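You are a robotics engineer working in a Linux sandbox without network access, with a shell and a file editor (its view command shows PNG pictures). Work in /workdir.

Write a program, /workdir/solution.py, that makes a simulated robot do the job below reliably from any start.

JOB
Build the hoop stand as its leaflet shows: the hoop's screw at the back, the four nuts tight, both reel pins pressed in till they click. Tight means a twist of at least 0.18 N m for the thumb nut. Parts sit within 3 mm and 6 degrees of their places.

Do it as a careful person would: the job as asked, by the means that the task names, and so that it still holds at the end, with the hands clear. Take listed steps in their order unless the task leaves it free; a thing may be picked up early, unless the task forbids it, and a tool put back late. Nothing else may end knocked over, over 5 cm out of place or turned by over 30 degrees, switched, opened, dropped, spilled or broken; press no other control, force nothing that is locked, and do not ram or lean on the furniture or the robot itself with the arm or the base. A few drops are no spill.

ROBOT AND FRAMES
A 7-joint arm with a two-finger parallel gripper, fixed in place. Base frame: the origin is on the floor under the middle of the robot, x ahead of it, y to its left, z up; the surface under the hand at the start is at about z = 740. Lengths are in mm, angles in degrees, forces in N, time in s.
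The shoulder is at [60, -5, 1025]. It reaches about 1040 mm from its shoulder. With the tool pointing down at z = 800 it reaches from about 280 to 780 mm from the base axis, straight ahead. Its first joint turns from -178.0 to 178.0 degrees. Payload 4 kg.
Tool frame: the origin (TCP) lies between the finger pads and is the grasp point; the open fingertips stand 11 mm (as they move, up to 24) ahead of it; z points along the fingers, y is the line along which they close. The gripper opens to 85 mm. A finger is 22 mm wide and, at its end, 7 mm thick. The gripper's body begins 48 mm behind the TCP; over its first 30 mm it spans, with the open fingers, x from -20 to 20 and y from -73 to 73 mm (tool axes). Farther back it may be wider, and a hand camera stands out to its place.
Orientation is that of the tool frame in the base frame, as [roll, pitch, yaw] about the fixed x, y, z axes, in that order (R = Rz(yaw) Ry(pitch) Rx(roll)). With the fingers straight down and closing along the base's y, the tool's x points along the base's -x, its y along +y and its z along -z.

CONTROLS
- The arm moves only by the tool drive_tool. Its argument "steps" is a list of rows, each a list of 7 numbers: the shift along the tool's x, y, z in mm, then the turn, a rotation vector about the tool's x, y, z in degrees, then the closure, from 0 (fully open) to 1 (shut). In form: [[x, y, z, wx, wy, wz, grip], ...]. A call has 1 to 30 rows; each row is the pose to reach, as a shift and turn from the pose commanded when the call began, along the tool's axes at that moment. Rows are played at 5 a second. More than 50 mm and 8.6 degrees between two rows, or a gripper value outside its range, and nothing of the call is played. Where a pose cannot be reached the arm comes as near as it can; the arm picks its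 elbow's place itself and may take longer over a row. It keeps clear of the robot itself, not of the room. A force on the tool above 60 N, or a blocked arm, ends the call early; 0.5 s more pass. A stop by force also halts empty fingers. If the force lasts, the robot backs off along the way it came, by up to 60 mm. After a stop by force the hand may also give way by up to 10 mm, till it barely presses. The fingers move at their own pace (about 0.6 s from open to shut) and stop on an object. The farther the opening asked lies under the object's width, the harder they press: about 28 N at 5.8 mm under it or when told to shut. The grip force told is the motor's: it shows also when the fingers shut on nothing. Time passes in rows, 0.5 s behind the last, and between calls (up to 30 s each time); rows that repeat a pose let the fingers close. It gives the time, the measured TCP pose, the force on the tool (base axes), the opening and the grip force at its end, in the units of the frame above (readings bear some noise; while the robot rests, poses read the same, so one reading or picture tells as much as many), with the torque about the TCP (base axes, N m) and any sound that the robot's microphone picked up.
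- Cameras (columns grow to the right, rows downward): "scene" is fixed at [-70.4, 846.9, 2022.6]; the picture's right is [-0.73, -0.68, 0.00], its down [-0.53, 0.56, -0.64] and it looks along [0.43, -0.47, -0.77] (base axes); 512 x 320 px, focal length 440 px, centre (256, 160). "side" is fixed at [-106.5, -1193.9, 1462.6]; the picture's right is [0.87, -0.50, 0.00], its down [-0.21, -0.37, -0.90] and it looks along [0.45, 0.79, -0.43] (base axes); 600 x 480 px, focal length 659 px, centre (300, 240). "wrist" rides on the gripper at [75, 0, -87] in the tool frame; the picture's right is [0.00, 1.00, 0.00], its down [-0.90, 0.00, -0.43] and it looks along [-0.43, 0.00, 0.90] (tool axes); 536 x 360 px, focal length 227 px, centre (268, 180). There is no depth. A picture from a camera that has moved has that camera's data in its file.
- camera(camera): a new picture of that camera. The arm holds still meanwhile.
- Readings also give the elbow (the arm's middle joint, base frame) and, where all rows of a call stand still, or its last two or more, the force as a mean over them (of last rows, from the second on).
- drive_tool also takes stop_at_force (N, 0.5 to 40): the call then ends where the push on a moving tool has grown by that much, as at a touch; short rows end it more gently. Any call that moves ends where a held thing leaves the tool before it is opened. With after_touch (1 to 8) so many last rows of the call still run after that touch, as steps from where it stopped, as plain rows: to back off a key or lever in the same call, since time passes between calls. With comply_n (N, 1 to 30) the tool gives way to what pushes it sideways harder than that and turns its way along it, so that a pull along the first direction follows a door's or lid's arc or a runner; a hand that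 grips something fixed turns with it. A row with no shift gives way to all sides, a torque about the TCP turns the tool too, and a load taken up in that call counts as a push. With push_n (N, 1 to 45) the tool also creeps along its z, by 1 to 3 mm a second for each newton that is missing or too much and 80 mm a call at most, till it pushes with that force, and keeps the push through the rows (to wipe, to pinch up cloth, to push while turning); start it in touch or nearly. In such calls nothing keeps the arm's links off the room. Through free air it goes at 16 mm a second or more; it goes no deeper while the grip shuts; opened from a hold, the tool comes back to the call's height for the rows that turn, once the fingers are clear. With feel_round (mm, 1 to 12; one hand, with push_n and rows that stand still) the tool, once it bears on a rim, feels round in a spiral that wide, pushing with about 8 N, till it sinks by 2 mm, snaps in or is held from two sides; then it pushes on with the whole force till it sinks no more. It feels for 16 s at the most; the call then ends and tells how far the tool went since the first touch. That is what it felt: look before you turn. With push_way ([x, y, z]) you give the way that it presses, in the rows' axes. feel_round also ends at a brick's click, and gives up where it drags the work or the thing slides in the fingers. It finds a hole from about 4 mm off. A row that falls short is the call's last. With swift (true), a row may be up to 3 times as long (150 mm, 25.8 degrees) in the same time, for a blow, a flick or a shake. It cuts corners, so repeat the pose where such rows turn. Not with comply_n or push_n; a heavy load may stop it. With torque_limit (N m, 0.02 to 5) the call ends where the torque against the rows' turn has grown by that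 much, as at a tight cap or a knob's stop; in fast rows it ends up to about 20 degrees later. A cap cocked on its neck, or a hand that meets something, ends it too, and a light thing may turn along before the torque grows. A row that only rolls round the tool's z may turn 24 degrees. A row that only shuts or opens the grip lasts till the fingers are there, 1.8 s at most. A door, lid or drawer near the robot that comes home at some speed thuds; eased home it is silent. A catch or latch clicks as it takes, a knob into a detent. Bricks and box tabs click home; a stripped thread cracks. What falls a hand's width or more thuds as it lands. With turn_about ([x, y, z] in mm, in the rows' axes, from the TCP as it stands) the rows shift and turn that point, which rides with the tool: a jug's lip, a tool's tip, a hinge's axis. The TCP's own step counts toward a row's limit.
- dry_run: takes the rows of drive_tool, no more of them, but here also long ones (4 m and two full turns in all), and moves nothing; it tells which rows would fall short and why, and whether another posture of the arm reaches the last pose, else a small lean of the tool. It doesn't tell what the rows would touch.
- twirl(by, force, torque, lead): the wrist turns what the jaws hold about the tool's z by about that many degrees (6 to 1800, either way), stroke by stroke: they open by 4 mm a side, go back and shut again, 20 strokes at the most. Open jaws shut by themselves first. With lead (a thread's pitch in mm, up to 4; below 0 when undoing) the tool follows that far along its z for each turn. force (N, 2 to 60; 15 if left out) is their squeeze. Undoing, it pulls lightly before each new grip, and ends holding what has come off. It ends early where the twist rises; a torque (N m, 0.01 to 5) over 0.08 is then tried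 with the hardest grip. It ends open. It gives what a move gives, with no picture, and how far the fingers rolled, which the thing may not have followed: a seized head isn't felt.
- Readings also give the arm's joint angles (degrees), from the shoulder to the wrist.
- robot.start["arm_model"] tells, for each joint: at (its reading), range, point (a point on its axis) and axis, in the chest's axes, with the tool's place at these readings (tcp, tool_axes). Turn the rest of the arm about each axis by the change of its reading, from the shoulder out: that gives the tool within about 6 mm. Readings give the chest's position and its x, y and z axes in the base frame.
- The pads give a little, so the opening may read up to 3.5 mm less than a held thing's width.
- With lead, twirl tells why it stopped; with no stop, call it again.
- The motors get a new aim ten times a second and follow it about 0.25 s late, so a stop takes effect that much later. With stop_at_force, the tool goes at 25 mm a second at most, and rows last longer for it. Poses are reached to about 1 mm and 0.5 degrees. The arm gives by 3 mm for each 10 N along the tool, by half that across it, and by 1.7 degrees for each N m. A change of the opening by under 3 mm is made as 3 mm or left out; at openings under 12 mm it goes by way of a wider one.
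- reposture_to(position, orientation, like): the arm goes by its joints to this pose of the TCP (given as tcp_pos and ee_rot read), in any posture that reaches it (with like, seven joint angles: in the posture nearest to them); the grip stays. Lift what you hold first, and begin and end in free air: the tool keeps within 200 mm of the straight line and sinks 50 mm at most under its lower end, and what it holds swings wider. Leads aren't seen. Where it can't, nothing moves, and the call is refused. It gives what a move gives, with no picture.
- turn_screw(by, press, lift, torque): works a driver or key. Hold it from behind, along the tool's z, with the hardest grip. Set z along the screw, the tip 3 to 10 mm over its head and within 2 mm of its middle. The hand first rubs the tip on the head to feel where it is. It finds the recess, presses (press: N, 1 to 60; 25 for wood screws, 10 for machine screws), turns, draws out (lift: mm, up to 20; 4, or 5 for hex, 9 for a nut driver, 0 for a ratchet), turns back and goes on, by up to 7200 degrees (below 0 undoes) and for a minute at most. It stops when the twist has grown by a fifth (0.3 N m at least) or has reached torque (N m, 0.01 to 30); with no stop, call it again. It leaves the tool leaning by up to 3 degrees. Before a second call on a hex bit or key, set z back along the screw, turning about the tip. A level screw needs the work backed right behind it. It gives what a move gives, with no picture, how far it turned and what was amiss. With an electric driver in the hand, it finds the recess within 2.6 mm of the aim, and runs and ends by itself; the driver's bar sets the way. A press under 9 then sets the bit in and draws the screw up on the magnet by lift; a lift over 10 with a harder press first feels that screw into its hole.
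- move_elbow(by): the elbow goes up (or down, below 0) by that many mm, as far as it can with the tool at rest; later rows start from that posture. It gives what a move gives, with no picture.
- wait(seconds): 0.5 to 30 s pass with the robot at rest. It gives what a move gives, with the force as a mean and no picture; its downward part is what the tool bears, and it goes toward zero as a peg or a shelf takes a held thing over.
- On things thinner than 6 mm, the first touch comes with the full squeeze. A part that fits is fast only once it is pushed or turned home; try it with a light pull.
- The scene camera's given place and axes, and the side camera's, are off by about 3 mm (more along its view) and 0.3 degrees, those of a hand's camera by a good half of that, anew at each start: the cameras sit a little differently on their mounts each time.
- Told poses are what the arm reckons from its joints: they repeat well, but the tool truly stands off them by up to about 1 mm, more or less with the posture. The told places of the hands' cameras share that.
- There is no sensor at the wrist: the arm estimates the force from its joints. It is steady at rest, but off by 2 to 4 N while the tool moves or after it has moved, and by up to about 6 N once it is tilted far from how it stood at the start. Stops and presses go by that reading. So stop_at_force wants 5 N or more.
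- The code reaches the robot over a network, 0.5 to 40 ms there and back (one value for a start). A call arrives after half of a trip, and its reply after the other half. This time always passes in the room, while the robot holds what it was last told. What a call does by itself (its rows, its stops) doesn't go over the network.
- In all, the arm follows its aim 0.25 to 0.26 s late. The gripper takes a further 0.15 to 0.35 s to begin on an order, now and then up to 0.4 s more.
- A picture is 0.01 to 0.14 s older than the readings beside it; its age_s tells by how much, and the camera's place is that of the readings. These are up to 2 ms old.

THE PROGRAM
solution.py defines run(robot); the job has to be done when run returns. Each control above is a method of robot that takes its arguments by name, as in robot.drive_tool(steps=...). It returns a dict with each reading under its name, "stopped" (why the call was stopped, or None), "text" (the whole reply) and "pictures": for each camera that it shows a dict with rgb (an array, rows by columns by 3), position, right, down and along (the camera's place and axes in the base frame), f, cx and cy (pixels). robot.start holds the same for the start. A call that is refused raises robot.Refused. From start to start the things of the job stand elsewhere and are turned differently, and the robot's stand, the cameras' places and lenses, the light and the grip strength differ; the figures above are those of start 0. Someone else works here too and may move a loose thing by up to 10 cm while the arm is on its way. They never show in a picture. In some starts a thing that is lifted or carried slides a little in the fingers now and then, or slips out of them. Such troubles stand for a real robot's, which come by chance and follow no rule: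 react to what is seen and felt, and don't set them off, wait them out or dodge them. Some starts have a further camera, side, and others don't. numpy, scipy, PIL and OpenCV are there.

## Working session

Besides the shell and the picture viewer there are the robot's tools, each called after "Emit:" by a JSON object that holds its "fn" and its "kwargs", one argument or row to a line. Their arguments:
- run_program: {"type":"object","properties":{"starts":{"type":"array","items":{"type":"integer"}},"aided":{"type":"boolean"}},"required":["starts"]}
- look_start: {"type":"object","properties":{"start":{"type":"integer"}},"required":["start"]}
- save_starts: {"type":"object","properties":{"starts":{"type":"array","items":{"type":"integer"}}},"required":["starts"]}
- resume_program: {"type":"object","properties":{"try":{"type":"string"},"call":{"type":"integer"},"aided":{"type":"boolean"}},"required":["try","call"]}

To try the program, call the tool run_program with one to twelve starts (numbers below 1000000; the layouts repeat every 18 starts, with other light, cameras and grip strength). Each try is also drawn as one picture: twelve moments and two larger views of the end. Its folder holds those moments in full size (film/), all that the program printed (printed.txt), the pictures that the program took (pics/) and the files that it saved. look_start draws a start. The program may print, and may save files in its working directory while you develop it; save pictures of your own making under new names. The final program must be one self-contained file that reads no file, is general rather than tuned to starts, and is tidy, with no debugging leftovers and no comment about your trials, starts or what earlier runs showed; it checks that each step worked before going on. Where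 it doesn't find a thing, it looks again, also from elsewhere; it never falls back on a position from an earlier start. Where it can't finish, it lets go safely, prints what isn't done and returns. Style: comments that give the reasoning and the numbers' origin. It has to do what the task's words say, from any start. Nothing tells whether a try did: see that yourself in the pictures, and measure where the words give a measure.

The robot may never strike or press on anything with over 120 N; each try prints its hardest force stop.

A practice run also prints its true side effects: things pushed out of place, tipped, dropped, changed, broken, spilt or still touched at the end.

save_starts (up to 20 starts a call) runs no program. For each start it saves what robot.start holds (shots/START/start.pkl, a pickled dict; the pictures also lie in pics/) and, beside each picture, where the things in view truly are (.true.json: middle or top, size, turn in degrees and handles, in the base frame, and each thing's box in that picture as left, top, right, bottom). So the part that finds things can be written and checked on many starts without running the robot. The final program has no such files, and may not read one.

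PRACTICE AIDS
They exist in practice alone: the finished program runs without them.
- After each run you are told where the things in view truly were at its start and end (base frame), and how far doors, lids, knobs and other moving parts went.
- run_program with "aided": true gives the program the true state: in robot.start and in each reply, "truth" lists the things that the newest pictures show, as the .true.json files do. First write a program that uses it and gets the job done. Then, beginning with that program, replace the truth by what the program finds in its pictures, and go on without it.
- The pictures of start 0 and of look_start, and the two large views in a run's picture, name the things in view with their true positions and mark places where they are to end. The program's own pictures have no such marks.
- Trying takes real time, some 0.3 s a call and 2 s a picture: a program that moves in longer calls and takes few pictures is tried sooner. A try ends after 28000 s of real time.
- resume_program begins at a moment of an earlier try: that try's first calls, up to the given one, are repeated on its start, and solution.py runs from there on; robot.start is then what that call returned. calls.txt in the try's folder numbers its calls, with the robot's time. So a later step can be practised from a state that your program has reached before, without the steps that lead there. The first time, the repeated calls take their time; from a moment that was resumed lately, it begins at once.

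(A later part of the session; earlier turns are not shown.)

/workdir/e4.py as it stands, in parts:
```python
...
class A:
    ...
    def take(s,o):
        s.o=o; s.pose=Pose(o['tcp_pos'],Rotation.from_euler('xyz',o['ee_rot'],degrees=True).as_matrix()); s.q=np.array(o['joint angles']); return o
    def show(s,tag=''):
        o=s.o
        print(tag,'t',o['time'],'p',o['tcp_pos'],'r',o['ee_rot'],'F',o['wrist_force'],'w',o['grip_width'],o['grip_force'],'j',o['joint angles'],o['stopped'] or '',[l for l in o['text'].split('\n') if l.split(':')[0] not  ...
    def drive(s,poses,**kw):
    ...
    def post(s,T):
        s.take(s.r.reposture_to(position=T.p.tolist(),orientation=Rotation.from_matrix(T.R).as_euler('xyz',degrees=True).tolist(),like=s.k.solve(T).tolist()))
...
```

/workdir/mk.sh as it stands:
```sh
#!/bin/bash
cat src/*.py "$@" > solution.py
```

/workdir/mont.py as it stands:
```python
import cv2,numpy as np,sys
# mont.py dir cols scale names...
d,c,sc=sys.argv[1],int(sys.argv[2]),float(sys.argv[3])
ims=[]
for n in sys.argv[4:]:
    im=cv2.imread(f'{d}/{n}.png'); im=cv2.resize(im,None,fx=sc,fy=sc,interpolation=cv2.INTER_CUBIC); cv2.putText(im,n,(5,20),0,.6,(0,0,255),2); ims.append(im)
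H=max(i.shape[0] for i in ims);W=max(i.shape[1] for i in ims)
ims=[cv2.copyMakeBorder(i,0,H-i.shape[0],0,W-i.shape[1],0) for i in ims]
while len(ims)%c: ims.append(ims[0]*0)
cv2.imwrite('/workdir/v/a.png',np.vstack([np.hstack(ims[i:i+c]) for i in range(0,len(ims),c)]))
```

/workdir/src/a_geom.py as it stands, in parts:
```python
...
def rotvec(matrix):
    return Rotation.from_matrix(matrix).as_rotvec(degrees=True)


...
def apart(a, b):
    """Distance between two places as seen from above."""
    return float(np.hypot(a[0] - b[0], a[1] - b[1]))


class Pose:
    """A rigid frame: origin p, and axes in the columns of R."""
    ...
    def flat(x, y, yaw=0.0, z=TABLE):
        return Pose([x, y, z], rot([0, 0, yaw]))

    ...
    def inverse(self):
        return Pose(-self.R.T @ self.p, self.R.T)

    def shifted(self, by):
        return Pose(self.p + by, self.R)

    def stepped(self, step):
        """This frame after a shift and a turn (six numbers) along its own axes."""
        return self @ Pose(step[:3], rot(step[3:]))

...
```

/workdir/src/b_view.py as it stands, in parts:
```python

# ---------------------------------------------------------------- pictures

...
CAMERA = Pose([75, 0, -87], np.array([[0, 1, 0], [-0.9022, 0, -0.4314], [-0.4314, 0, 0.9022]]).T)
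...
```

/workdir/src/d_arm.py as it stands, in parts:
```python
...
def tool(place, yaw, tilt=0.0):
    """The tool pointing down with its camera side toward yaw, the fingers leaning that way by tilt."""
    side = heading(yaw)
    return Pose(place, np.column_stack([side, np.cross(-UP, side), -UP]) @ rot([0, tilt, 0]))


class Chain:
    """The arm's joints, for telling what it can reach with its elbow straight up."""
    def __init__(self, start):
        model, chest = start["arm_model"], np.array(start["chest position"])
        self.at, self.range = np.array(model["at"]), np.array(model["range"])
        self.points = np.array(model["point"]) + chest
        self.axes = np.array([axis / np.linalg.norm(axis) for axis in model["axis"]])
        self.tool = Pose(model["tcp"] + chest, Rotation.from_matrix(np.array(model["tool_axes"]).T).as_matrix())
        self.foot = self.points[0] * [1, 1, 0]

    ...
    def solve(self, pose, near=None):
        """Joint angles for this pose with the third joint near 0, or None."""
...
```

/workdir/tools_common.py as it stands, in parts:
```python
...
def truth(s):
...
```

View /workdir/v/a.png

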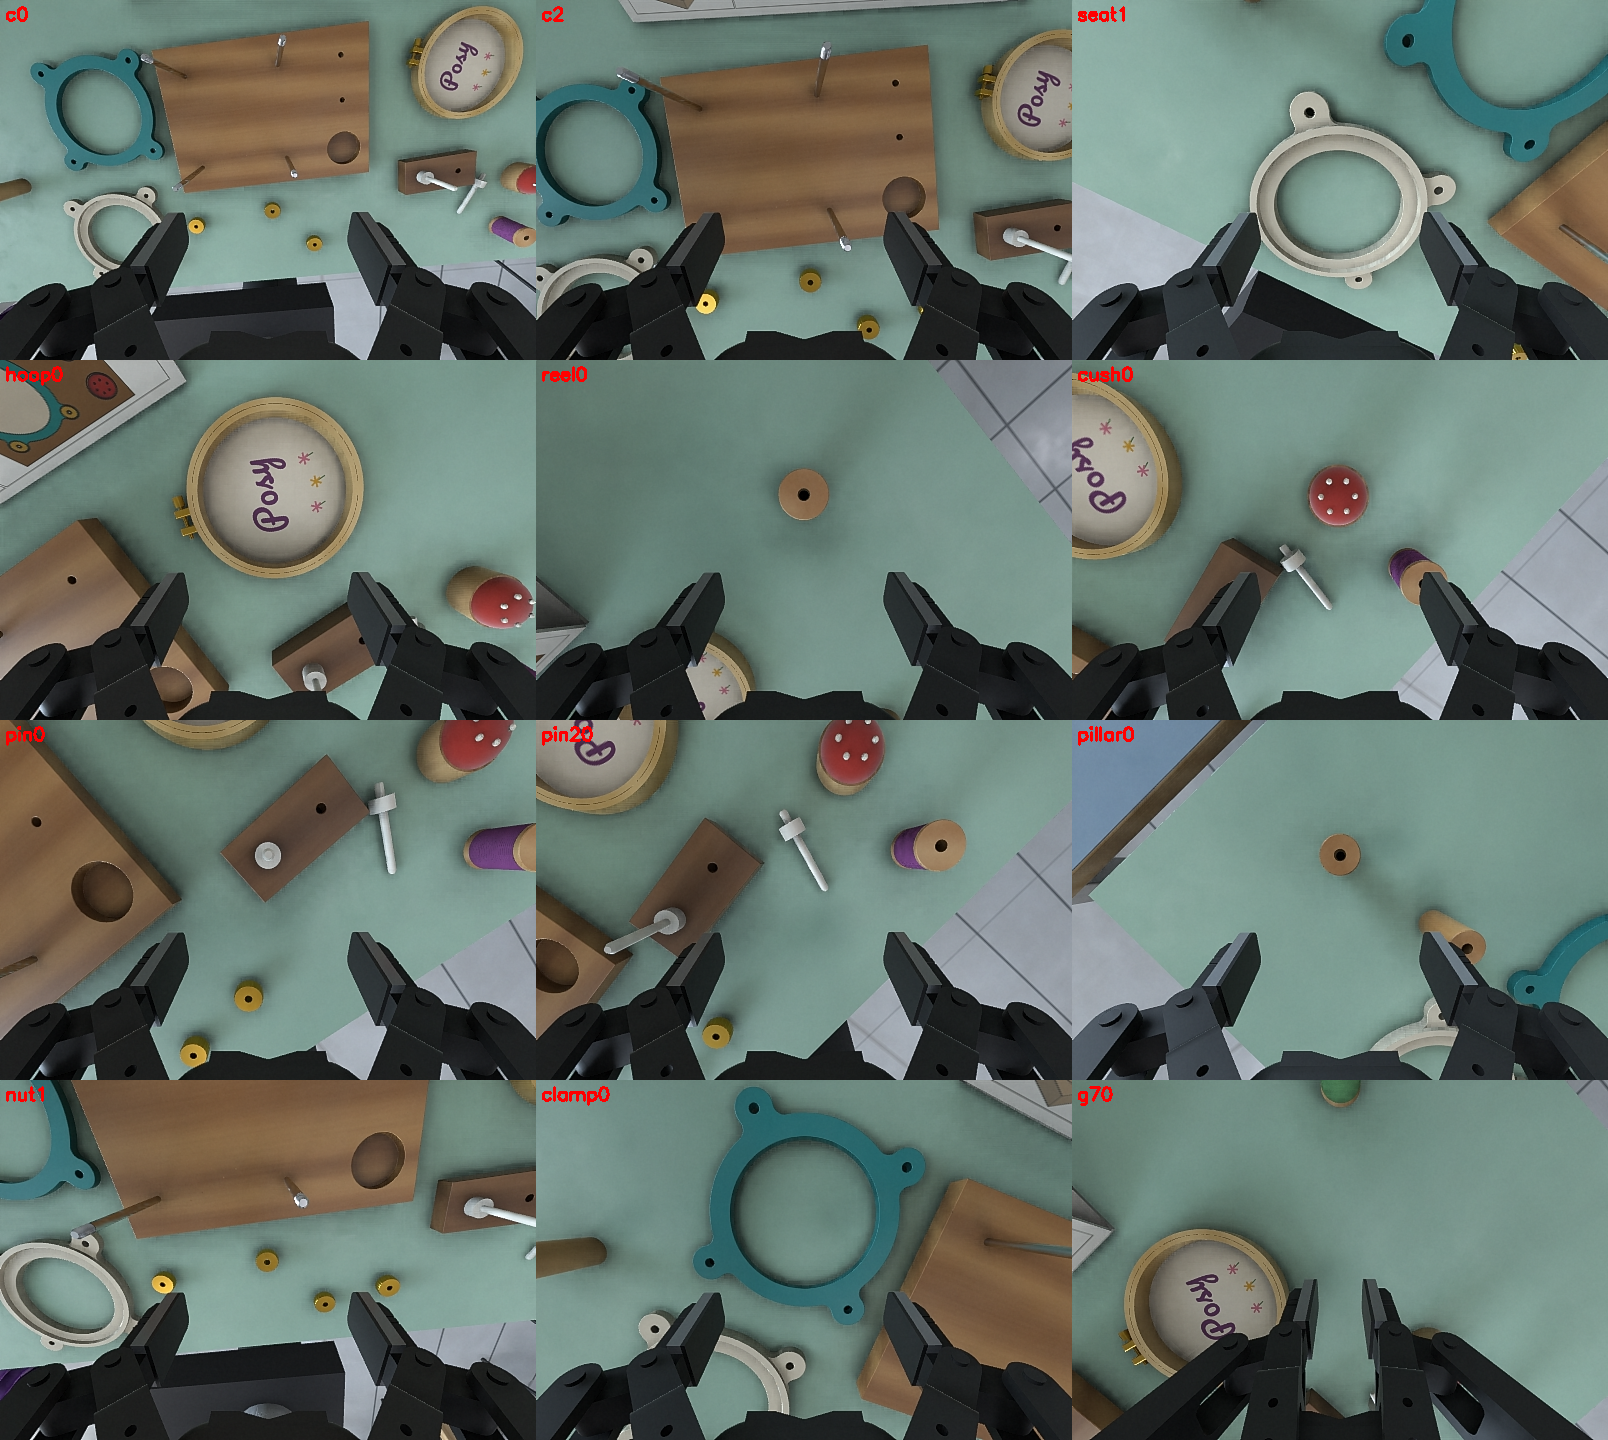

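```bash
cd /workdir; sed -n '1,/^def run/p' e4.py | head -n -1 > elib.py
cat > e5.py <<'E'
def run(robot):
    a=A(robot); P=tool([480,-250,930],-30); a.post(P); a.take(robot.wait(seconds=.5))
    def rep(tag,ref):
        d=ref.inverse()@a.pose; print(tag,np.round(d.p,2),np.round(rotvec(d.R),2),a.o['wrist_force'],a.o['time'],file=a.f,flush=True)
    rep('post',P)
    for ax in (0,1,2):
        ref=a.pose; tot=0
        for st in [.2]*7+[-.2]*9+[.2]*2:
            row=[0]*7; row[ax]=st; tot+=st
            a.take(robot.drive_tool(steps=[row])); rep(f'ax{ax} {tot:.1f}',ref)
    ref=a.pose
    for k in range(12):
        d=np.zeros(7); d[k%3]=20*(1 if k%6<3 else -1)
        a.take(robot.drive_tool(steps=[d.tolist()])); rep('out',ref)
        a.take(robot.drive_tool(steps=[(-d).tolist()])); rep('back',ref)
        a.take(robot.wait(seconds=.5)); rep('  wait',ref)
    for k in range(6):
        d=np.zeros(7); d[k%3]=20*(1 if k%6<3 else -1)
        a.take(robot.drive_tool(steps=[(d*s).tolist() for s in (1,1,.5,.2,.1,.05,0,0)])); rep('slow',ref)
E
./mk.sh elib.py e5.py
```

```text
(no output)
```

Emit:
{"fn": "run_program", "kwargs": {
  "starts": [4],
  "aided": true
}}

```text
start 4: the program ran to its end; ended at 89 s after 98 calls; force stops 0; side effects: none; picture: runs/008_start4/film.png
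truly, at the start (base frame, mm): hoop stand base middle [508.0, -43.0, 801.0], turned -89.0 degrees; seat ring middle [344.0, 209.0, 746.0], turned -85.0 degrees; embroidery hoop middle [545.0, -304.0, 748.0], turned -15.0 degrees; clamp ring middle [534.0, 190.0, 744.0], turned -88.0 degrees; stand pillar middle [694.0, 318.0, 767.0], turned 48.0 degrees; stand pillar middle [417.0, 438.0, 767.0], turned 111.0 degrees; stand pillar middle [694.0, 378.0, 767.0], turned -83.0 degrees; stand pillar middle [442.0, 344.0, 767.0], turned 13.0 degrees; purple floss reel middle [299.0, -402.0, 761.0], turned -90.0 degrees; green floss reel middle [594.0, -516.0, 761.0], turned -101.0 degrees; pincushion middle [381.0, -413.0, 760.0], turned -141.0 degrees; thumb nut middle [352.0, 85.0, 747.0], turned -97.0 degrees; thumb nut middle [366.0, -37.0, 747.0], turned -13.0 degrees; thumb nut middle [301.0, -99.0, 747.0], turned 154.0 degrees; thumb nut middle [315.0, -173.0, 747.0], turned -26.0 degrees; reel pin middle [401.0, -259.0, 785.0], turned -86.0 degrees
truly, at the end (base frame, mm): hoop stand base middle [508.0, -43.0, 801.0], turned -89.0 degrees; seat ring middle [344.0, 209.0, 746.0], turned -85.0 degrees; embroidery hoop middle [545.0, -304.0, 748.0], turned -15.0 degrees; clamp ring middle [534.0, 190.0, 744.0], turned -88.0 degrees; stand pillar middle [694.0, 318.0, 767.0], turned 48.0 degrees; stand pillar middle [417.0, 438.0, 767.0], turned 111.0 degrees; stand pillar middle [694.0, 378.0, 767.0], turned -83.0 degrees; stand pillar middle [442.0, 344.0, 767.0], turned 13.0 degrees; purple floss reel middle [299.0, -402.0, 761.0], turned -90.0 degrees; green floss reel middle [594.0, -516.0, 761.0], turned -101.0 degrees; pincushion middle [381.0, -413.0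, 760.0], turned -141.0 degrees; thumb nut middle [352.0, 85.0, 747.0], turned -97.0 degrees; thumb nut middle [366.0, -37.0, 747.0], turned -13.0 degrees; thumb nut middle [301.0, -99.0, 747.0], turned 154.0 degrees; thumb nut middle [315.0, -173.0, 747.0], turned -26.0 degrees; reel pin middle [401.0, -259.0, 785.0], turned -86.0 degrees
```

```bash
cd /workdir; cat runs/008_start4/log.txt | sed 's/  */ /g'
```

```text
post [-0.25 0.37 0.2 ] [-0. -0. 0.] [0.8, -0.5, -0.2] 8.7
ax0 0.2 [0. 0. 0.] [ 0. -0.1 0. ] [0.9, -0.5, -0.2] 9.4
ax0 0.4 [0. 0. 0.] [ 0. -0.1 0. ] [0.8, -0.5, -0.2] 10.1
ax0 0.6 [ 0.79 -0.23 0.1 ] [-0. -0.1 -0.1] [0.4, -0.6, -0.7] 10.8
ax0 0.8 [ 0.86 0.08 -0.4 ] [0. 0. 0.] [0.7, -0.5, -0.3] 11.6
ax0 1.0 [ 0.81 -0. -0.3 ] [ 0. -0.1 0. ] [0.8, -0.5, -0.3] 12.3
ax0 1.2 [ 0.81 -0. -0.3 ] [ 0. -0.1 0. ] [0.8, -0.5, -0.4] 13.0
ax0 1.4 [ 1.64 -0.37 -0.2 ] [-0. -0.1 -0.1] [0.9, -1.0, 0.7] 13.7
ax0 1.2 [ 1.69 -0.28 -0.6 ] [0. 0. 0.] [0.8, -1.2, 0.8] 14.4
ax0 1.0 [ 1.69 -0.28 -0.5 ] [ 0. -0.1 0. ] [0.7, -1.2, 0.7] 15.1
ax0 0.8 [ 1.69 -0.28 -0.5 ] [ 0. -0.1 0. ] [0.7, -1.2, 0.7] 15.8
ax0 0.6 [ 1. -0.46 -0.7 ] [ 0. 0. -0.1] [0.9, -1.1, 0.7] 16.6
ax0 0.4 [ 1.1 -0.29 -0.2 ] [ 0. -0.1 0. ] [0.7, -0.9, 0.6] 17.3
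ax0 0.2 [ 1.1 -0.29 -0.3 ] [ 0. -0.1 0. ] [0.8, -0.9, 0.6] 18.0
ax0 0.0 [ 0.15 -0.55 -0.4 ] [0. 0. 0.] [1.0, -1.5, -0.1] 18.7
ax0 -0.2 [ 0.06 -0.5 -0.3 ] [ 0. -0.1 0. ] [0.9, -1.5, -0.1] 19.4
ax0 -0.4 [ 0.06 -0.5 -0.3 ] [ 0. -0.1 0. ] [0.9, -1.5, -0.1] 20.1
ax0 -0.2 [ 0.06 -0.5 -0.3 ] [ 0. -0.1 0. ] [1.0, -1.5, -0.2] 20.8
ax0 0.0 [ 0.06 -0.5 -0.3 ] [ 0. -0.1 0. ] [0.9, -1.4, -0.2] 21.5
ax1 0.2 [0. 0. 0.] [0. 0. 0.] [0.9, -1.4, -0.1] 22.2
ax1 0.4 [0. 0. 0.] [0. 0. 0.] [1.0, -1.5, -0.1] 23.0
ax1 0.6 [0.41 0.92 0.2 ] [0. 0. 0.] [0.9, -0.5, -0.3] 23.7
ax1 0.8 [0.41 0.92 0.3 ] [0. 0. 0.] [0.8, -0.5, -0.3] 24.4
ax1 1.0 [0.41 0.92 0.2 ] [0. 0. 0.] [0.9, -0.5, -0.3] 25.1
ax1 1.2 [0.41 0.92 0.2 ] [0. 0. 0.] [0.9, -0.5, -0.4] 25.8
ax1 1.4 [0.5 0.87 0.2 ] [0. 0. 0.] [0.9, -0.5, -0.3] 26.5
ax1 1.2 [0.41 0.92 0.2 ] [0. 0. 0.] [0.9, -0.5, -0.4] 27.2
ax1 1.0 [0.41 0.92 0.2 ] [0. 0. 0.] [0.9, -0.5, -0.3] 28.0
ax1 0.8 [0.41 0.92 0.2 ] [0. 0. 0.] [0.9, -0.5, -0.3] 28.7
ax1 0.6 [0.41 0.92 0.2 ] [0. 0. 0.] [0.9, -0.6, -0.3] 29.4
ax1 0.4 [0.41 0.92 0.2 ] [0. 0. 0.] [0.9, -0.5, -0.3] 30.1
ax1 0.2 [ 0.09 -0.05 -0. ] [-0. 0.1 -0.1] [0.8, -0.9, 0.3] 30.8
ax1 0.0 [0.28 0.88 0.5 ] [0. 0. 0.] [0.9, -0.9, 0.6] 31.5
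ax1 -0.2 [ 0.57 -0.21 0.3 ] [-0. 0.1 -0.1] [0.4, -1.0, 0.4] 32.2
ax1 -0.4 [ 0.48 -0.16 0.5 ] [0. 0. 0.] [0.3, -1.0, 0.5] 33.0
ax1 -0.2 [ 0.57 -0.21 0.4 ] [0. 0. 0.] [0.3, -1.0, 0.5] 33.7
ax1 0.0 [ 0.57 -0.21 0.4 ] [0. 0. 0.] [0.3, -1.0, 0.5] 34.4
ax2 0.2 [0. 0. 0.] [0. 0. 0.] [0.3, -1.0, 0.5] 35.1
ax2 0.4 [0. 0. 0.] [0. 0. 0.] [0.3, -1.1, 0.5] 35.8
ax2 0.6 [0. 0. 0.] [0. 0. 0.] [0.3, -1.0, 0.5] 36.5
ax2 0.8 [0. 0. 0.] [0. 0. 0.] [0.2, -1.1, 0.5] 37.2
ax2 1.0 [-0.32 -0.16 1.1 ] [0. 0. 0.] [0.2, -1.0, 0.9] 38.0
ax2 1.2 [-0.23 -0.21 1. ] [0. 0. 0.] [0.2, -1.0, 0.9] 38.7
ax2 1.4 [-0.23 -0.21 1. ] [0. 0. 0.] [0.2, -1.0, 0.9] 39.4
ax2 1.2 [-0.23 -0.21 1. ] [0. 0. 0.] [0.2, -1.0, 1.0] 40.1
ax2 1.0 [-0.23 -0.21 1. ] [0. 0. 0.] [0.2, -1.0, 1.0] 40.8
ax2 0.8 [-0.23 -0.21 1. ] [0. 0. 0.] [0.2, -1.0, 0.9] 41.5
ax2 0.6 [-0.19 -0.12 0. ] [0. 0. 0.] [0.5, -0.7, 0.7] 42.2
ax2 0.4 [-0.19 -0.12 0. ] [0. 0. 0.] [0.5, -0.8, 0.7] 42.9
ax2 0.2 [-0.19 -0.12 0.1 ] [0. 0. 0.] [0.5, -0.7, 0.6] 43.7
ax2 0.0 [-0.19 -0.12 0.1 ] [0. 0. 0.] [0.5, -0.8, 0.7] 44.4
ax2 -0.2 [-0.19 -0.12 0.1 ] [0. 0. 0.] [0.5, -0.8, 0.7] 45.1
ax2 -0.4 [-0. 0. -1.1] [-0. 0.1 -0. ] [1.1, -1.0, 0.6] 45.8
ax2 -0.2 [-0. 0. -1.] [0. 0. 0.] [1.1, -1.0, 0.6] 46.5
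ax2 0.0 [-0.09 0.05 0.3 ] [0. 0. 0.] [0.7, -0.9, 0.8] 47.2
out [19.46 0.31 -0.63] [0. 0. 0.] [0.8, -0.2, 0.5] 47.9
back [-0.83 0.36 -0.3 ] [-0. 0.1 -0.1] [1.1, -1.5, 1.2] 48.6
 wait [-0.56 0.44 -0.1 ] [0. 0. 0.] [1.3, -1.5, 1.0] 49.6
out [-0.64 19.89 -0.4 ] [ 0.1 0. -0. ] [1.2, -1.3, 1.6] 50.4
back [-0.49 0.75 -0.6 ] [-0.1 0. 0. ] [0.4, -2.9, -1.4] 51.1
 wait [-0.51 0.52 -0.7 ] [-0. 0.1 -0. ] [0.0, -3.1, -1.6] 52.1
out [-0.47 0.52 19.2 ] [0. 0. 0.] [0.1, -2.3, 0.7] 52.8
back [-0.88 0.28 -0.5 ] [-0. 0.1 -0. ] [-0.1, -1.4, 0.3] 53.5
 wait [-0.57 0.21 -0.3 ] [0. 0. 0.] [-0.1, -1.6, 0.3] 54.5
out [-20.42 0.24 -0.16] [-0. 0.1 -0. ] [0.4, -0.1, 0.7] 55.2
back [-0.37 0.56 -0.1 ] [ 0. -0.1 -0. ] [-0.4, -0.8, 0.0] 55.9
 wait [-0.51 0.52 -0.5 ] [-0. 0.1 -0. ] [-0.5, -0.7, 0.1] 56.9
out [ -0.24 -19.61 -0.5 ] [-0.1 0. 0. ] [-0.4, -0.9, 0.7] 57.7
back [-0.27 -0.07 -0.4 ] [ 0.1 0. -0. ] [0.1, -0.9, 0.4] 58.4
 wait [-0.27 -0.07 -0.7 ] [-0. 0.1 -0. ] [-0.1, -1.0, 0.4] 59.4
out [ -0.71 0.04 -21.1 ] [-0. 0.1 -0. ] [-0.3, -0.9, -0.4] 60.1
back [-0.63 -0.1 0.1 ] [0. 0. 0.] [0.2, -0.8, 0.4] 60.8
 wait [-0.5 -0.06 -0.4 ] [-0. 0.1 -0. ] [0.1, -0.7, 0.4] 61.8
out [19.68 0.3 -0.63] [0. 0. 0.] [0.0, -0.3, 0.8] 62.5
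back [-0.26 0.15 -0.2 ] [-0. 0.1 -0. ] [0.4, -1.8, 0.5] 63.2
 wait [-0.48 0.16 -0.4 ] [0. 0. 0.] [1.0, -2.3, 0.0] 64.2
out [-0.17 20.31 -0.4 ] [ 0.1 -0. -0.1] [-0.2, -1.7, 0.8] 65.0
back [-0.27 0.73 -0.3 ] [0. 0. 0.] [0.5, -1.2, -0.1] 65.7
 wait [-0.18 0.68 -0.4 ] [0. 0. 0.] [0.4, -1.6, -0.3] 66.7
out [-0.44 0.39 19.5 ] [0. 0. 0.] [0.7, -0.5, 1.3] 67.4
back [-0.52 0.3 -0.6 ] [-0. 0.1 -0. ] [0.0, -1.0, 0.2] 68.1
 wait [-0.47 0.39 -0.6 ] [0. 0. 0.] [-0.1, -0.9, 0.3] 69.1
out [-20.14 0.31 -0.46] [-0. 0.1 -0. ] [-0.7, -1.5, 1.5] 69.8
back [-0.71 0.18 -0.4 ] [-0. -0.1 -0.1] [-0.3, -1.9, 2.3] 70.5
 wait [-0.83 0.36 -0.6 ] [-0. 0.1 -0. ] [-0.6, -1.8, 2.2] 71.5
out [ -0.44 -19.96 -0.9 ] [-0.1 0. -0.1] [0.6, -1.0, 1.6] 72.2
back [-0.07 0.27 -0.8 ] [ 0.1 0.1 -0. ] [0.6, -0.9, 0.1] 73.0
 wait [-0.17 0.1 -0.4 ] [0. 0. 0.] [0.9, -0.6, 0.2] 74.0
out [ -0.33 0.29 -20.3 ] [-0. 0.1 -0. ] [0.8, 0.1, -0.2] 74.7
back [-0.07 0.27 -0.9 ] [0. 0. 0.] [3.0, -1.2, 1.6] 75.4
 wait [-0.66 0.26 -0.6 ] [-0. 0.1 -0. ] [2.8, -1.7, 1.3] 76.4
slow [ 0.15 0.26 -1. ] [-0. 0.1 -0. ] [0.2, -0.9, -0.1] 78.5
slow [-0.25 0.37 -0.6 ] [0. 0. 0.] [1.6, -1.9, 0.9] 80.6
slow [-0.21 0.24 -0.9 ] [-0. 0.1 -0. ] [-0.1, -0.6, 0.7] 82.7
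slow [-0.51 0.52 -0.3 ] [0. 0. 0.] [0.2, -1.0, 0.4] 84.8
slow [-0.42 0.47 -0.5 ] [0. 0. 0.] [-0.4, 0.4, 0.0] 87.0
slow [-0.87 0.5 -0.9 ] [0. 0. 0.] [0.4, -0.6, 0.8] 89.1
```

```bash
cd /workdir; cat > elib.py <<'E'
import pickle
SKIP=('time','tcp_pos','ee_rot','wrist_force','moment','grip_width','grip_force','joint angles','elbow','chest position','chest axes',"joints allow a turn about the tool's z of")
class A:
    def __init__(s,robot):
        s.r=robot; s.take(robot.start); s.g=0. if s.o['grip_width']>80 else 1.; s.k=Chain(robot.start); s.f=open('log.txt','w')
    def take(s,o):
        s.o=o; s.pose=Pose(o['tcp_pos'],Rotation.from_euler('xyz',o['ee_rot'],degrees=True).as_matrix()); s.q=np.array(o['joint angles']); return o
    def show(s,tag=''):
        o=s.o
        print(tag,'t',o['time'],'p',o['tcp_pos'],'r',o['ee_rot'],'F',o['wrist_force'],'M',o['moment'],'w',o['grip_width'],o['grip_force'],o['stopped'] or '',[l for l in o['text'].split('\n') if l.split(':')[0] not in SKIP and l!=o['stopped']] or '',[k for k in o if k not in SKIP+('stopped','text','pictures','truth')] or '',file=s.f,flush=True)
    def say(s,*x): print(*x,file=s.f,flush=True)
    def drive(s,poses,**kw):
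        for i in range(0,len(poses),30):
            rows=[]
            for P in poses[i:i+30]:
                d=s.pose.inverse()@P; rows.append([*map(float,d.p),*map(float,rotvec(d.R)),float(s.g)])
            s.take(s.r.drive_tool(steps=rows,**kw))
    def go(s,T,hold=0,step=45,**kw):
        d=s.pose.inverse()@T; w=rotvec(d.R); n=int(max(1,np.ceil(np.linalg.norm(d.p)/step),np.ceil(np.linalg.norm(w)/8)))
        s.drive([s.pose.stepped(np.r_[d.p,w]*min(k/n,1)) for k in range(1,n+1+hold)],**kw)
    def dz(s,z,**kw): s.go(s.pose.shifted([0,0,z]),**kw)
    def fine(s,T,tol=.3):
        for i in range(8):
            d=s.pose.inverse()@T; e=T.p-s.pose.p
            if np.hypot(*e[:2])<tol and abs(e[2])<.8: break
            s.drive([s.pose.stepped(np.r_[d.p,rotvec(d.R)]*(.6 if np.linalg.norm(e)<1.5 else 1))])
        s.say('   fine',i,np.round(s.pose.p-T.p,2))
    def jaws(s,w):
        s.g=float(np.clip(1-w/85,0,1)); s.take(s.r.drive_tool(steps=[[0]*6+[s.g]]))
    def post(s,T):
        s.take(s.r.reposture_to(position=T.p.tolist(),orientation=Rotation.from_matrix(T.R).as_euler('xyz',degrees=True).tolist(),like=s.k.solve(T).tolist()))
    def wait(s,t=.5): s.take(s.r.wait(seconds=t))
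    def pic(s,name,cam='wrist',truth=None):
        o=s.r.camera(camera=cam); P=o['pictures'][cam]; s.take(o)
        pickle.dump(dict(P=P,tcp=s.pose.p,R=s.pose.R,w=s.o['grip_width'],truth=o.get('truth')),open(name+'.pkl','wb')); cv2.imwrite(name+'.png',P['rgb'][...,::-1]); s.show(name)
        if truth: s.say('     ',[(t['name'][-6:],t['centre'],t['yaw'],t['tilt']) for t in o['truth'] if any(x in t['name'] for x in truth.split(',')) and apart(t['centre'],s.pose.p)<150])
        return P
def campose(c,yaw,tilt):
    T=tool([0,0,0],yaw,tilt); return T.shifted(np.array(c,float)-T(CAMERA.p))
B=Pose.flat(508.82,-43.46,-88.9)
RODS=[(-100,60),(-100,-60),(20,60),(20,-60)]
E
cat > e6.py <<'E'
def run(robot):
    a=A(robot)
    a.post(tool([442,344,900],38)); a.jaws(50); a.go(tool([442,344,798],38)); a.fine(tool([442,344,798],38)); a.pic('pre'); a.jaws(0); a.pic('held',truth='pillar'); a.dz(140); a.pic('lift',truth='pillar')
    R=B([-100,60,0]); top=863+58
    a.post(tool([*R[:2],top+20],5)); a.wait()
    for k,off in enumerate(((0,0),(1,0),(0,1),(0,-1.5),(2,0),(0,3))):
        a.fine(tool([R[0]+off[0],R[1]+off[1],top+4],5)); a.pic(f'over{k}',truth='pillar,base')
        a.dz(-20,step=2,stop_at_force=6); a.pic(f'in{k}',truth='pillar,base')
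        a.go(Pose([*a.pose.p[:2],top+6],a.pose.R))
    a.fine(tool([R[0]+2,R[1]+2,top+2],5)); a.take(robot.drive_tool(steps=[[0]*6+[1]]*5,push_n=8,feel_round=4)); a.pic('felt',truth='pillar,base')
    a.go(Pose([*a.pose.p[:2],815],a.pose.R),step=5,stop_at_force=8); a.pic('down',truth='pillar,base')
    a.jaws(45); a.dz(70); a.pic('left',truth='pillar,base')
E
./mk.sh elib.py e6.py
```

```text
(no output)
```

Emit:
{"fn": "run_program", "kwargs": {
  "starts": [4],
  "aided": true
}}

```text
start 4: the program crashed; ended at 14 s after 10 calls; force stops 0; side effects: none; picture: runs/009_start4/film.png
truly, at the start (base frame, mm): hoop stand base middle [508.0, -43.0, 801.0], turned -89.0 degrees; seat ring middle [344.0, 209.0, 746.0], turned -85.0 degrees; embroidery hoop middle [545.0, -304.0, 748.0], turned -15.0 degrees; clamp ring middle [534.0, 190.0, 744.0], turned -88.0 degrees; stand pillar middle [694.0, 318.0, 767.0], turned 48.0 degrees; stand pillar middle [417.0, 438.0, 767.0], turned 111.0 degrees; stand pillar middle [694.0, 378.0, 767.0], turned -83.0 degrees; stand pillar middle [442.0, 344.0, 767.0], turned 13.0 degrees; purple floss reel middle [299.0, -402.0, 761.0], turned -90.0 degrees; green floss reel middle [594.0, -516.0, 761.0], turned -101.0 degrees; pincushion middle [381.0, -413.0, 760.0], turned -141.0 degrees; thumb nut middle [352.0, 85.0, 747.0], turned -97.0 degrees; thumb nut middle [366.0, -37.0, 747.0], turned -13.0 degrees; thumb nut middle [301.0, -99.0, 747.0], turned 154.0 degrees; thumb nut middle [315.0, -173.0, 747.0], turned -26.0 degrees; reel pin middle [401.0, -259.0, 785.0], turned -86.0 degrees
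truly, at the end (base frame, mm): hoop stand base middle [508.0, -43.0, 801.0], turned -89.0 degrees; seat ring middle [344.0, 209.0, 746.0], turned -85.0 degrees; embroidery hoop middle [545.0, -304.0, 748.0], turned -15.0 degrees; clamp ring middle [534.0, 190.0, 744.0], turned -88.0 degrees; stand pillar middle [694.0, 318.0, 767.0], turned 48.0 degrees; stand pillar middle [417.0, 438.0, 767.0], turned 111.0 degrees; stand pillar middle [694.0, 378.0, 767.0], turned -83.0 degrees; stand pillar middle [442.0, 344.0, 767.0], turned 13.0 degrees; purple floss reel middle [299.0, -402.0, 761.0], turned -90.0 degrees; green floss reel middle [594.0, -516.0, 761.0], turned -101.0 degrees; pincushion middle [381.0, -413.0, 760.0], turned -141.0 degrees; thumb nut middle [352.0, 85.0, 747.0], turned -97.0 degrees; thumb nut middle [366.0, -37.0, 747.0], turned -13.0 degrees; thumb nut middle [301.0, -99.0, 747.0], turned 154.0 degrees; thumb nut middle [315.0, -173.0, 747.0], turned -26.0 degrees; reel pin middle [401.0, -259.0, 785.0], turned -86.0 degrees
Traceback (most recent call last):
  File "solution.py", line 391, in run
    a.post(tool([442,344,900],38)); a.jaws(50); a.go(tool([442,344,798],38)); a.fine(tool([442,344,798],38)); a.pic('pre'); a.jaws(0); a.pic('held',truth='pillar'); a.dz(140); a.pic('lift',truth='pillar')
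                                                                                                              ~~~~~^^^^^^^
  File "solution.py", line 381, in pic
    o=s.r.camera(camera=cam); P=o['pictures'][cam]; s.take(o)
                                                    ~~~~~~^^^
  File "solution.py", line 354, in take
    s.o=o; s.pose=Pose(o['tcp_pos'],Rotation.from_euler('xyz',o['ee_rot'],degrees=True).as_matrix()); s.q=np.array(o['joint angles']); return o
                       ~^^^^^^^^^^^
KeyError: 'tcp_pos'
```

```bash
cd /workdir; d=$(ls -d runs/* | tail -1); cat $d/log.txt | sed 's/  */ /g'; python mont.py $d 3 1 pre held over0 in0 in4 left
```

```text
 fine 6 [-0.1 -0.2 0. ][ WARN:0@0.006] global loadsave.cpp:275 findDecoder imread_('runs/009_start4/pre.png'): can't open/read file: check file path/integrity
Traceback (most recent call last):
  File "/workdir/mont.py", line 6, in <module>
    im=cv2.imread(f'{d}/{n}.png'); im=cv2.resize(im,None,fx=sc,fy=sc,interpolation=cv2.INTER_CUBIC); cv2.putText(im,n,(5,20),0,.6,(0,0,255),2); ims.append(im)
                                      ~~~~~~~~~~^^^^^^^^^^^^^^^^^^^^^^^^^^^^^^^^^^^^^^^^^^^^^^^^^^^
cv2.error: OpenCV(4.12.0) /io/opencv/modules/imgproc/src/resize.cpp:4208: error: (-215:Assertion failed) !ssize.empty() in function 'resize'
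```

View /workdir/v/a.png

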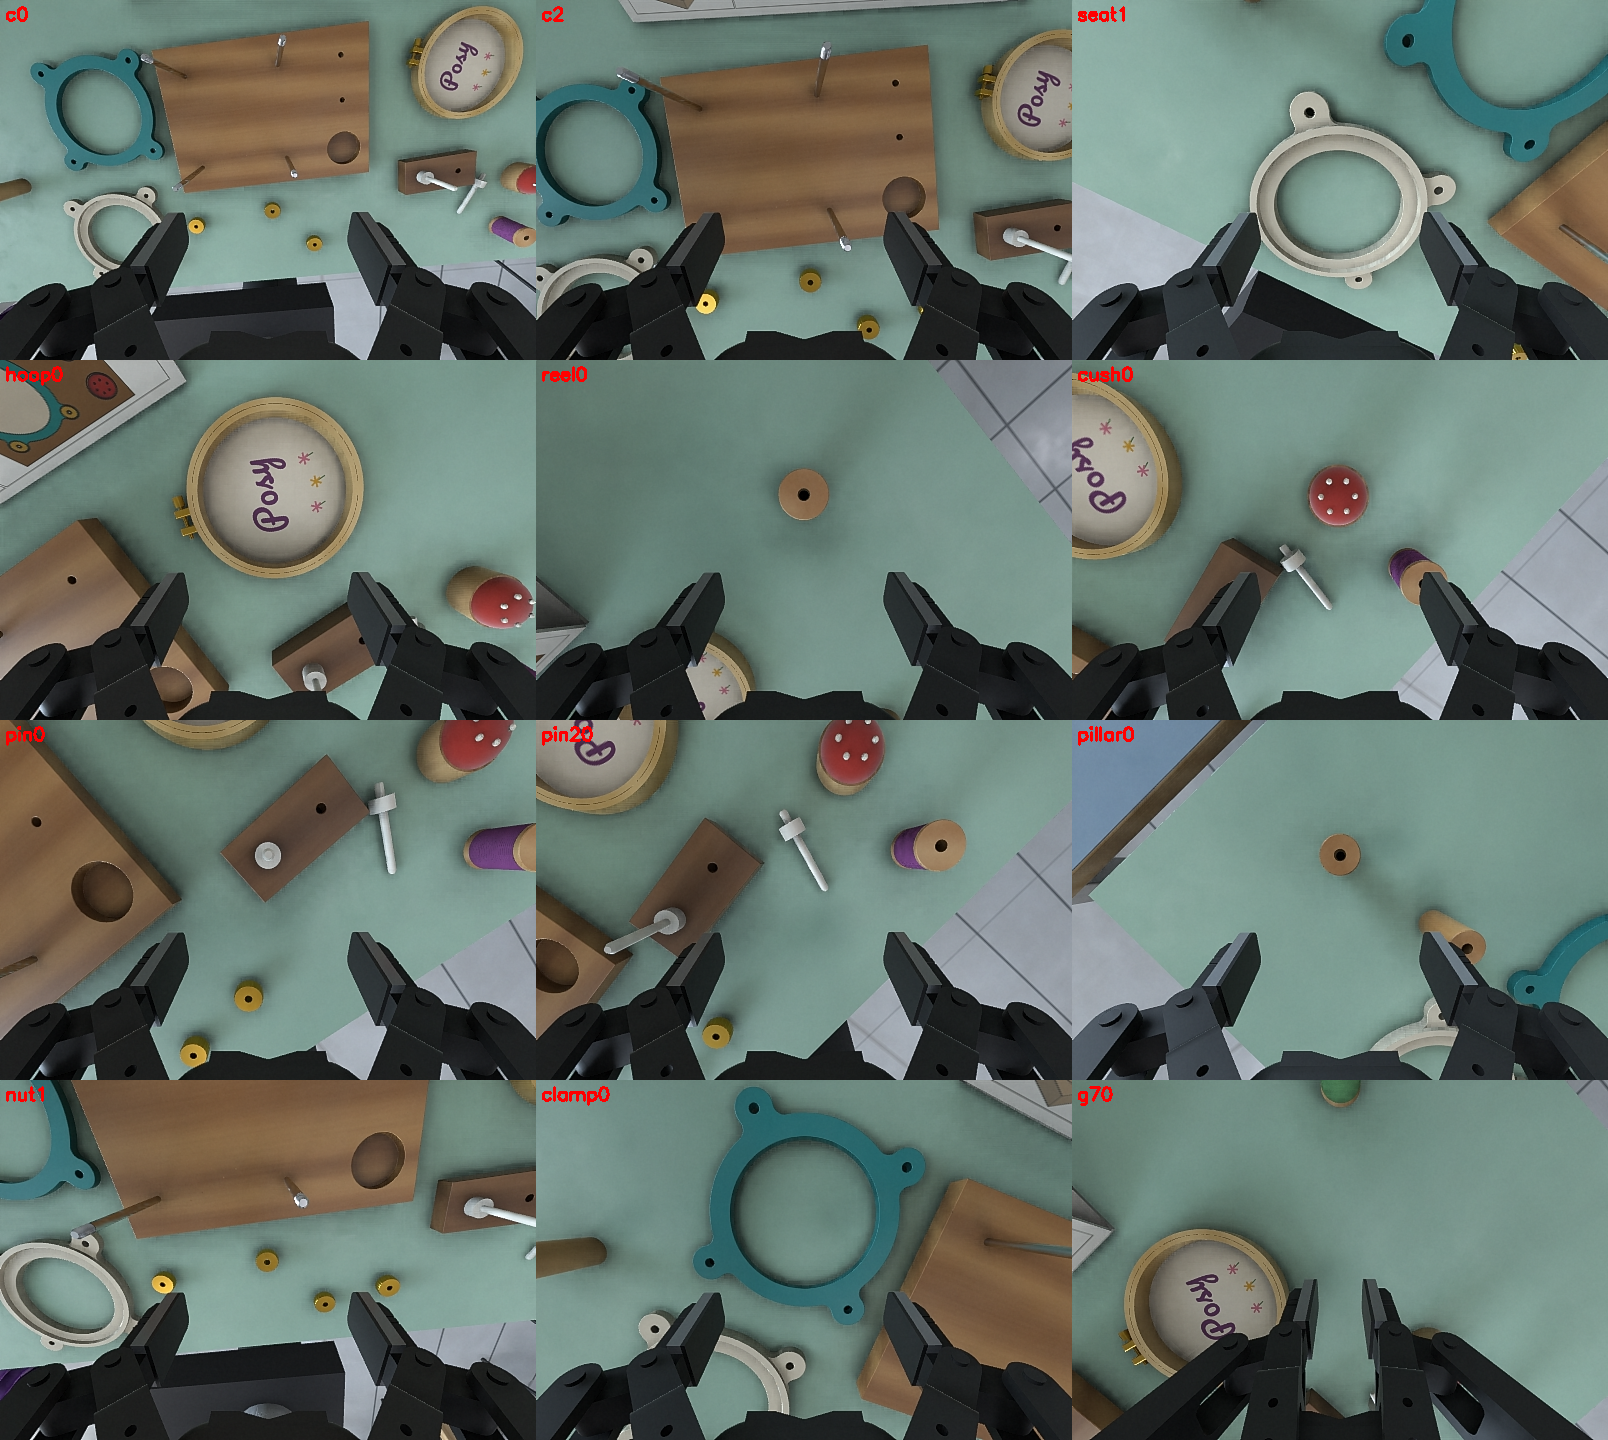

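```bash
cd /workdir; sed -i "s/P=o\['pictures'\]\[cam\]; s.take(o)/P=o['pictures'][cam]/" elib.py; ./mk.sh elib.py e6.py; cat > last.sh <<'E'
#!/bin/bash
# last.sh [cols scale names...]: log of the newest run, and a montage
d=$(ls -dt /workdir/runs/* | head -1); echo $d; sed 's/  */ /g' $d/log.txt
if [ $# -gt 0 ]; then rm -f /workdir/v/a.png; python /workdir/mont.py $d "$@"; fi
E
chmod +x last.sh
```

```text
(no output)
```

Emit:
{"fn": "run_program", "kwargs": {
  "starts": [4],
  "aided": true
}}

```text
start 4: the program ran to its end; ended at 80 s after 92 calls; force stops 0; side effects: none; picture: runs/010_start4/film.png
truly, at the start (base frame, mm): hoop stand base middle [508.0, -43.0, 801.0], turned -89.0 degrees; seat ring middle [344.0, 209.0, 746.0], turned -85.0 degrees; embroidery hoop middle [545.0, -304.0, 748.0], turned -15.0 degrees; clamp ring middle [534.0, 190.0, 744.0], turned -88.0 degrees; stand pillar middle [694.0, 318.0, 767.0], turned 48.0 degrees; stand pillar middle [417.0, 438.0, 767.0], turned 111.0 degrees; stand pillar middle [694.0, 378.0, 767.0], turned -83.0 degrees; stand pillar middle [442.0, 344.0, 767.0], turned 13.0 degrees; purple floss reel middle [299.0, -402.0, 761.0], turned -90.0 degrees; green floss reel middle [594.0, -516.0, 761.0], turned -101.0 degrees; pincushion middle [381.0, -413.0, 760.0], turned -141.0 degrees; thumb nut middle [352.0, 85.0, 747.0], turned -97.0 degrees; thumb nut middle [366.0, -37.0, 747.0], turned -13.0 degrees; thumb nut middle [301.0, -99.0, 747.0], turned 154.0 degrees; thumb nut middle [315.0, -173.0, 747.0], turned -26.0 degrees; reel pin middle [401.0, -259.0, 785.0], turned -86.0 degrees
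truly, at the end (base frame, mm): hoop stand base middle [509.0, -44.0, 801.0], turned -89.0 degrees; seat ring middle [344.0, 209.0, 746.0], turned -85.0 degrees; embroidery hoop middle [545.0, -304.0, 748.0], turned -15.0 degrees; clamp ring middle [534.0, 190.0, 744.0], turned -88.0 degrees; stand pillar middle [694.0, 318.0, 767.0], turned 48.0 degrees; stand pillar middle [417.0, 438.0, 767.0], turned 111.0 degrees; stand pillar middle [694.0, 378.0, 767.0], turned -83.0 degrees; stand pillar middle [567.0, 57.0, 789.0], turned -16.0 degrees; purple floss reel middle [299.0, -402.0, 761.0], turned -90.0 degrees; green floss reel middle [594.0, -516.0, 761.0], turned -101.0 degrees; pincushion middle [381.0, -413.0, 760.0], turned -141.0 degrees; thumb nut middle [352.0, 85.0, 747.0], turned -97.0 degrees; thumb nut middle [366.0, -37.0, 747.0], turned -13.0 degrees; thumb nut middle [301.0, -99.0, 747.0], turned 154.0 degrees; thumb nut middle [315.0, -173.0, 747.0], turned -26.0 degrees; reel pin middle [401.0, -259.0, 785.0], turned -86.0 degrees
```

```bash
cd /workdir; ./last.sh 3 1 pre held over0 in0 in4 left
```

```text
/workdir/runs/010_start4
 fine 3 [ 0. -0.1 0. ]
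pre t 12.0 p [442.0, 343.9, 798.0] r [179.8, -0.1, 37.9] F [0.4, -0.1, 1.3] M [-0.02, -0.02, 0.05] w 50.0 0.0 
held t 13.2 p [442.0, 343.8, 798.1] r [179.8, -0.1, 38.4] F [0.6, 0.5, 1.9] M [-0.23, 0.03, 0.13] w 24.0 32.7 ['mean force: [0.44, 0.35, 1.59]'] ['mean force']
 [('pillar', [417.0, 438.0, 767.0], 111.0, 0), ('pillar', [442.0, 344.0, 768.0], 13.0, 1)]
lift t 14.6 p [442.9, 343.9, 938.5] r [179.8, -0.1, 38.4] F [0.6, 0.0, 0.4] M [0.04, -0.14, 0.07] w 24.0 33.0 
 [('pillar', [417.0, 438.0, 767.0], 111.0, 0), ('pillar', [443.0, 344.0, 908.0], 13.0, 1)]
 fine 7 [ 0.01 0.53 -0.2 ]
over0 t 23.6 p [566.9, 58.2, 924.8] r [179.7, -0.1, 5.1] F [-0.1, -0.5, 0.4] M [-0.01, -0.15, 0.09] w 24.0 33.0 
 [('d base', [508.0, -43.0, 801.0], -89.0, 0), ('pillar', [567.0, 58.0, 894.0], -20.0, 1)]
in0 t 26.1 p [566.0, 58.0, 904.9] r [-179.9, 0.2, 5.1] F [1.8, -0.8, -0.1] M [0.14, 0.25, 0.03] w 24.0 32.7 
 [('d base', [508.0, -43.0, 801.0], -89.0, 0), ('pillar', [566.0, 58.0, 874.0], -20.0, 0)]
 fine 7 [ 0.51 0.63 -0.3 ]
over1 t 32.8 p [568.4, 58.3, 924.7] r [179.7, -0.2, 5.1] F [0.7, -1.4, 0.6] M [0.06, 0.2, 0.0] w 24.0 32.4 
 [('d base', [508.0, -43.0, 801.0], -89.0, 0), ('pillar', [569.0, 58.0, 894.0], -20.0, 1)]
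in1 t 34.3 p [568.3, 58.1, 920.5] r [179.7, -0.1, 5.1] F [0.0, -2.1, 0.7] M [0.3, -0.01, 0.13] w 24.0 32.8 stopped in row 5: the force on the tool changed by as much as was asked; the commanded pose now lies on the row's line, as far along as the tool got ['stopped in row 5']
 [('d base', [508.0, -43.0, 801.0], -89.0, 0), ('pillar', [568.0, 58.0, 890.0], -20.0, 1)]
 fine 7 [ 0.01 -0.07 0. ]
over2 t 40.0 p [566.9, 58.6, 925.0] r [179.8, -0.3, 5.1] F [-0.1, -0.6, 0.0] M [-0.24, -0.2, 0.1] w 24.0 32.9 
 [('d base', [508.0, -43.0, 801.0], -89.0, 0), ('pillar', [567.0, 58.0, 894.0], -20.0, 1)]
in2 t 42.7 p [566.7, 58.8, 908.9] r [179.7, -0.2, 5.1] F [-0.7, 0.1, 1.6] M [-0.07, -0.2, -0.09] w 24.0 32.1 stopped in row 10: the force on the tool changed by as much as was asked; the commanded pose now lies on the row's line, as far along as the tool got ['stopped in row 10']
 [('d base', [508.0, -43.0, 801.0], -89.0, 0), ('pillar', [566.0, 59.0, 879.0], -20.0, 1)]
 fine 7 [0.21 0.63 0.4 ]
over3 t 49.3 p [567.1, 56.8, 925.4] r [-179.9, -0.3, 5.0] F [0.8, -2.4, 1.4] M [0.18, -0.12, -0.13] w 24.0 33.3 
 [('d base', [508.0, -43.0, 801.0], -89.0, 0), ('pillar', [567.0, 56.0, 895.0], -19.0, 0)]
in3 t 52.2 p [566.8, 56.9, 908.9] r [-179.8, -0.4, 5.0] F [0.1, -0.3, 0.8] M [0.15, -0.3, 0.07] w 23.6 32.6 stopped in row 11: the force on the tool changed by as much as was asked; the commanded pose now lies on the row's line, as far along as the tool got ['stopped in row 11']
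 [('d base', [508.0, -43.0, 801.0], -89.0, 0), ('pillar', [567.0, 57.0, 878.0], -19.0, 1)]
 fine 5 [ 0.01 -0.27 -0.2 ]
over4 t 56.7 p [568.9, 57.4, 924.8] r [-179.9, -0.3, 5.0] F [-1.1, -1.1, -0.4] M [0.23, -0.15, 0.02] w 23.6 32.7 
 [('d base', [509.0, -44.0, 801.0], -89.0, 0), ('pillar', [569.0, 57.0, 894.0], -19.0, 1)]
in4 t 59.2 p [568.5, 57.4, 904.7] r [-179.9, -0.3, 5.0] F [-1.2, -1.3, -0.5] M [0.12, -0.21, -0.08] w 23.6 32.6 
 [('d base', [509.0, -44.0, 801.0], -89.0, 0), ('pillar', [568.0, 57.0, 874.0], -19.0, 2)]
 fine 4 [ 0.11 -0.27 0.4 ]
over5 t 62.8 p [567.0, 60.4, 925.4] r [-179.9, -0.4, 5.0] F [0.7, -1.1, -1.7] M [0.0, -0.13, 0.0] w 23.6 32.7 
 [('d base', [509.0, -44.0, 801.0], -89.0, 0), ('pillar', [567.0, 60.0, 895.0], -19.0, 2)]
in5 t 64.4 p [566.8, 60.4, 920.9] r [-179.9, -0.3, 5.0] F [0.8, -1.8, -0.1] M [0.19, 0.13, 0.06] w 23.6 32.8 stopped in row 5: the force on the tool changed by as much as was asked; the commanded pose now lies on the row's line, as far along as the tool got ['stopped in row 5']
 [('d base', [509.0, -44.0, 801.0], -89.0, 0), ('pillar', [566.0, 60.0, 891.0], -19.0, 2)]
 fine 7 [ 0.91 -0.17 0.1 ]
felt t 77.2 p [567.8, 55.7, 908.2] r [-178.9, -0.8, 4.9] F [2.2, 0.2, 0.4] M [-0.15, 0.3, -0.03] w 23.2 32.7 stopped in row 5: it sank and bears again, or is held from two sides; the commanded pose is now the measured one ['mean force: [0.41, 0.0, 6.42]', 'the tool went since the first touch: [-2.0, -4.1, -12.4]'] ['mean force', 'the tool went since the first touch', 'stopped in row 5']
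 [('d base', [509.0, -44.0, 801.0], -89.0, 0), ('pillar', [567.0, 56.0, 879.0], -13.0, 3)]
down t 78.2 p [567.9, 55.8, 908.2] r [-178.9, -0.9, 4.9] F [2.3, -0.3, -0.1] M [0.14, 0.09, 0.21] w 23.2 33.4 stopped in row 2: the force on the tool changed by as much as was asked; the commanded pose now lies on the row's line, as far along as the tool got ['stopped in row 2']
 [('d base', [509.0, -44.0, 801.0], -89.0, 0), ('pillar', [568.0, 56.0, 879.0], -13.0, 3)]
left t 80.2 p [568.4, 55.4, 978.3] r [-178.9, -1.0, 4.9] F [1.6, -0.8, 1.0] M [-0.02, 0.26, 0.03] w 45.2 0.1 
 [('d base', [509.0, -44.0, 801.0], -89.0, 0), ('pillar', [567.0, 57.0, 789.0], -16.0, 0)]
```

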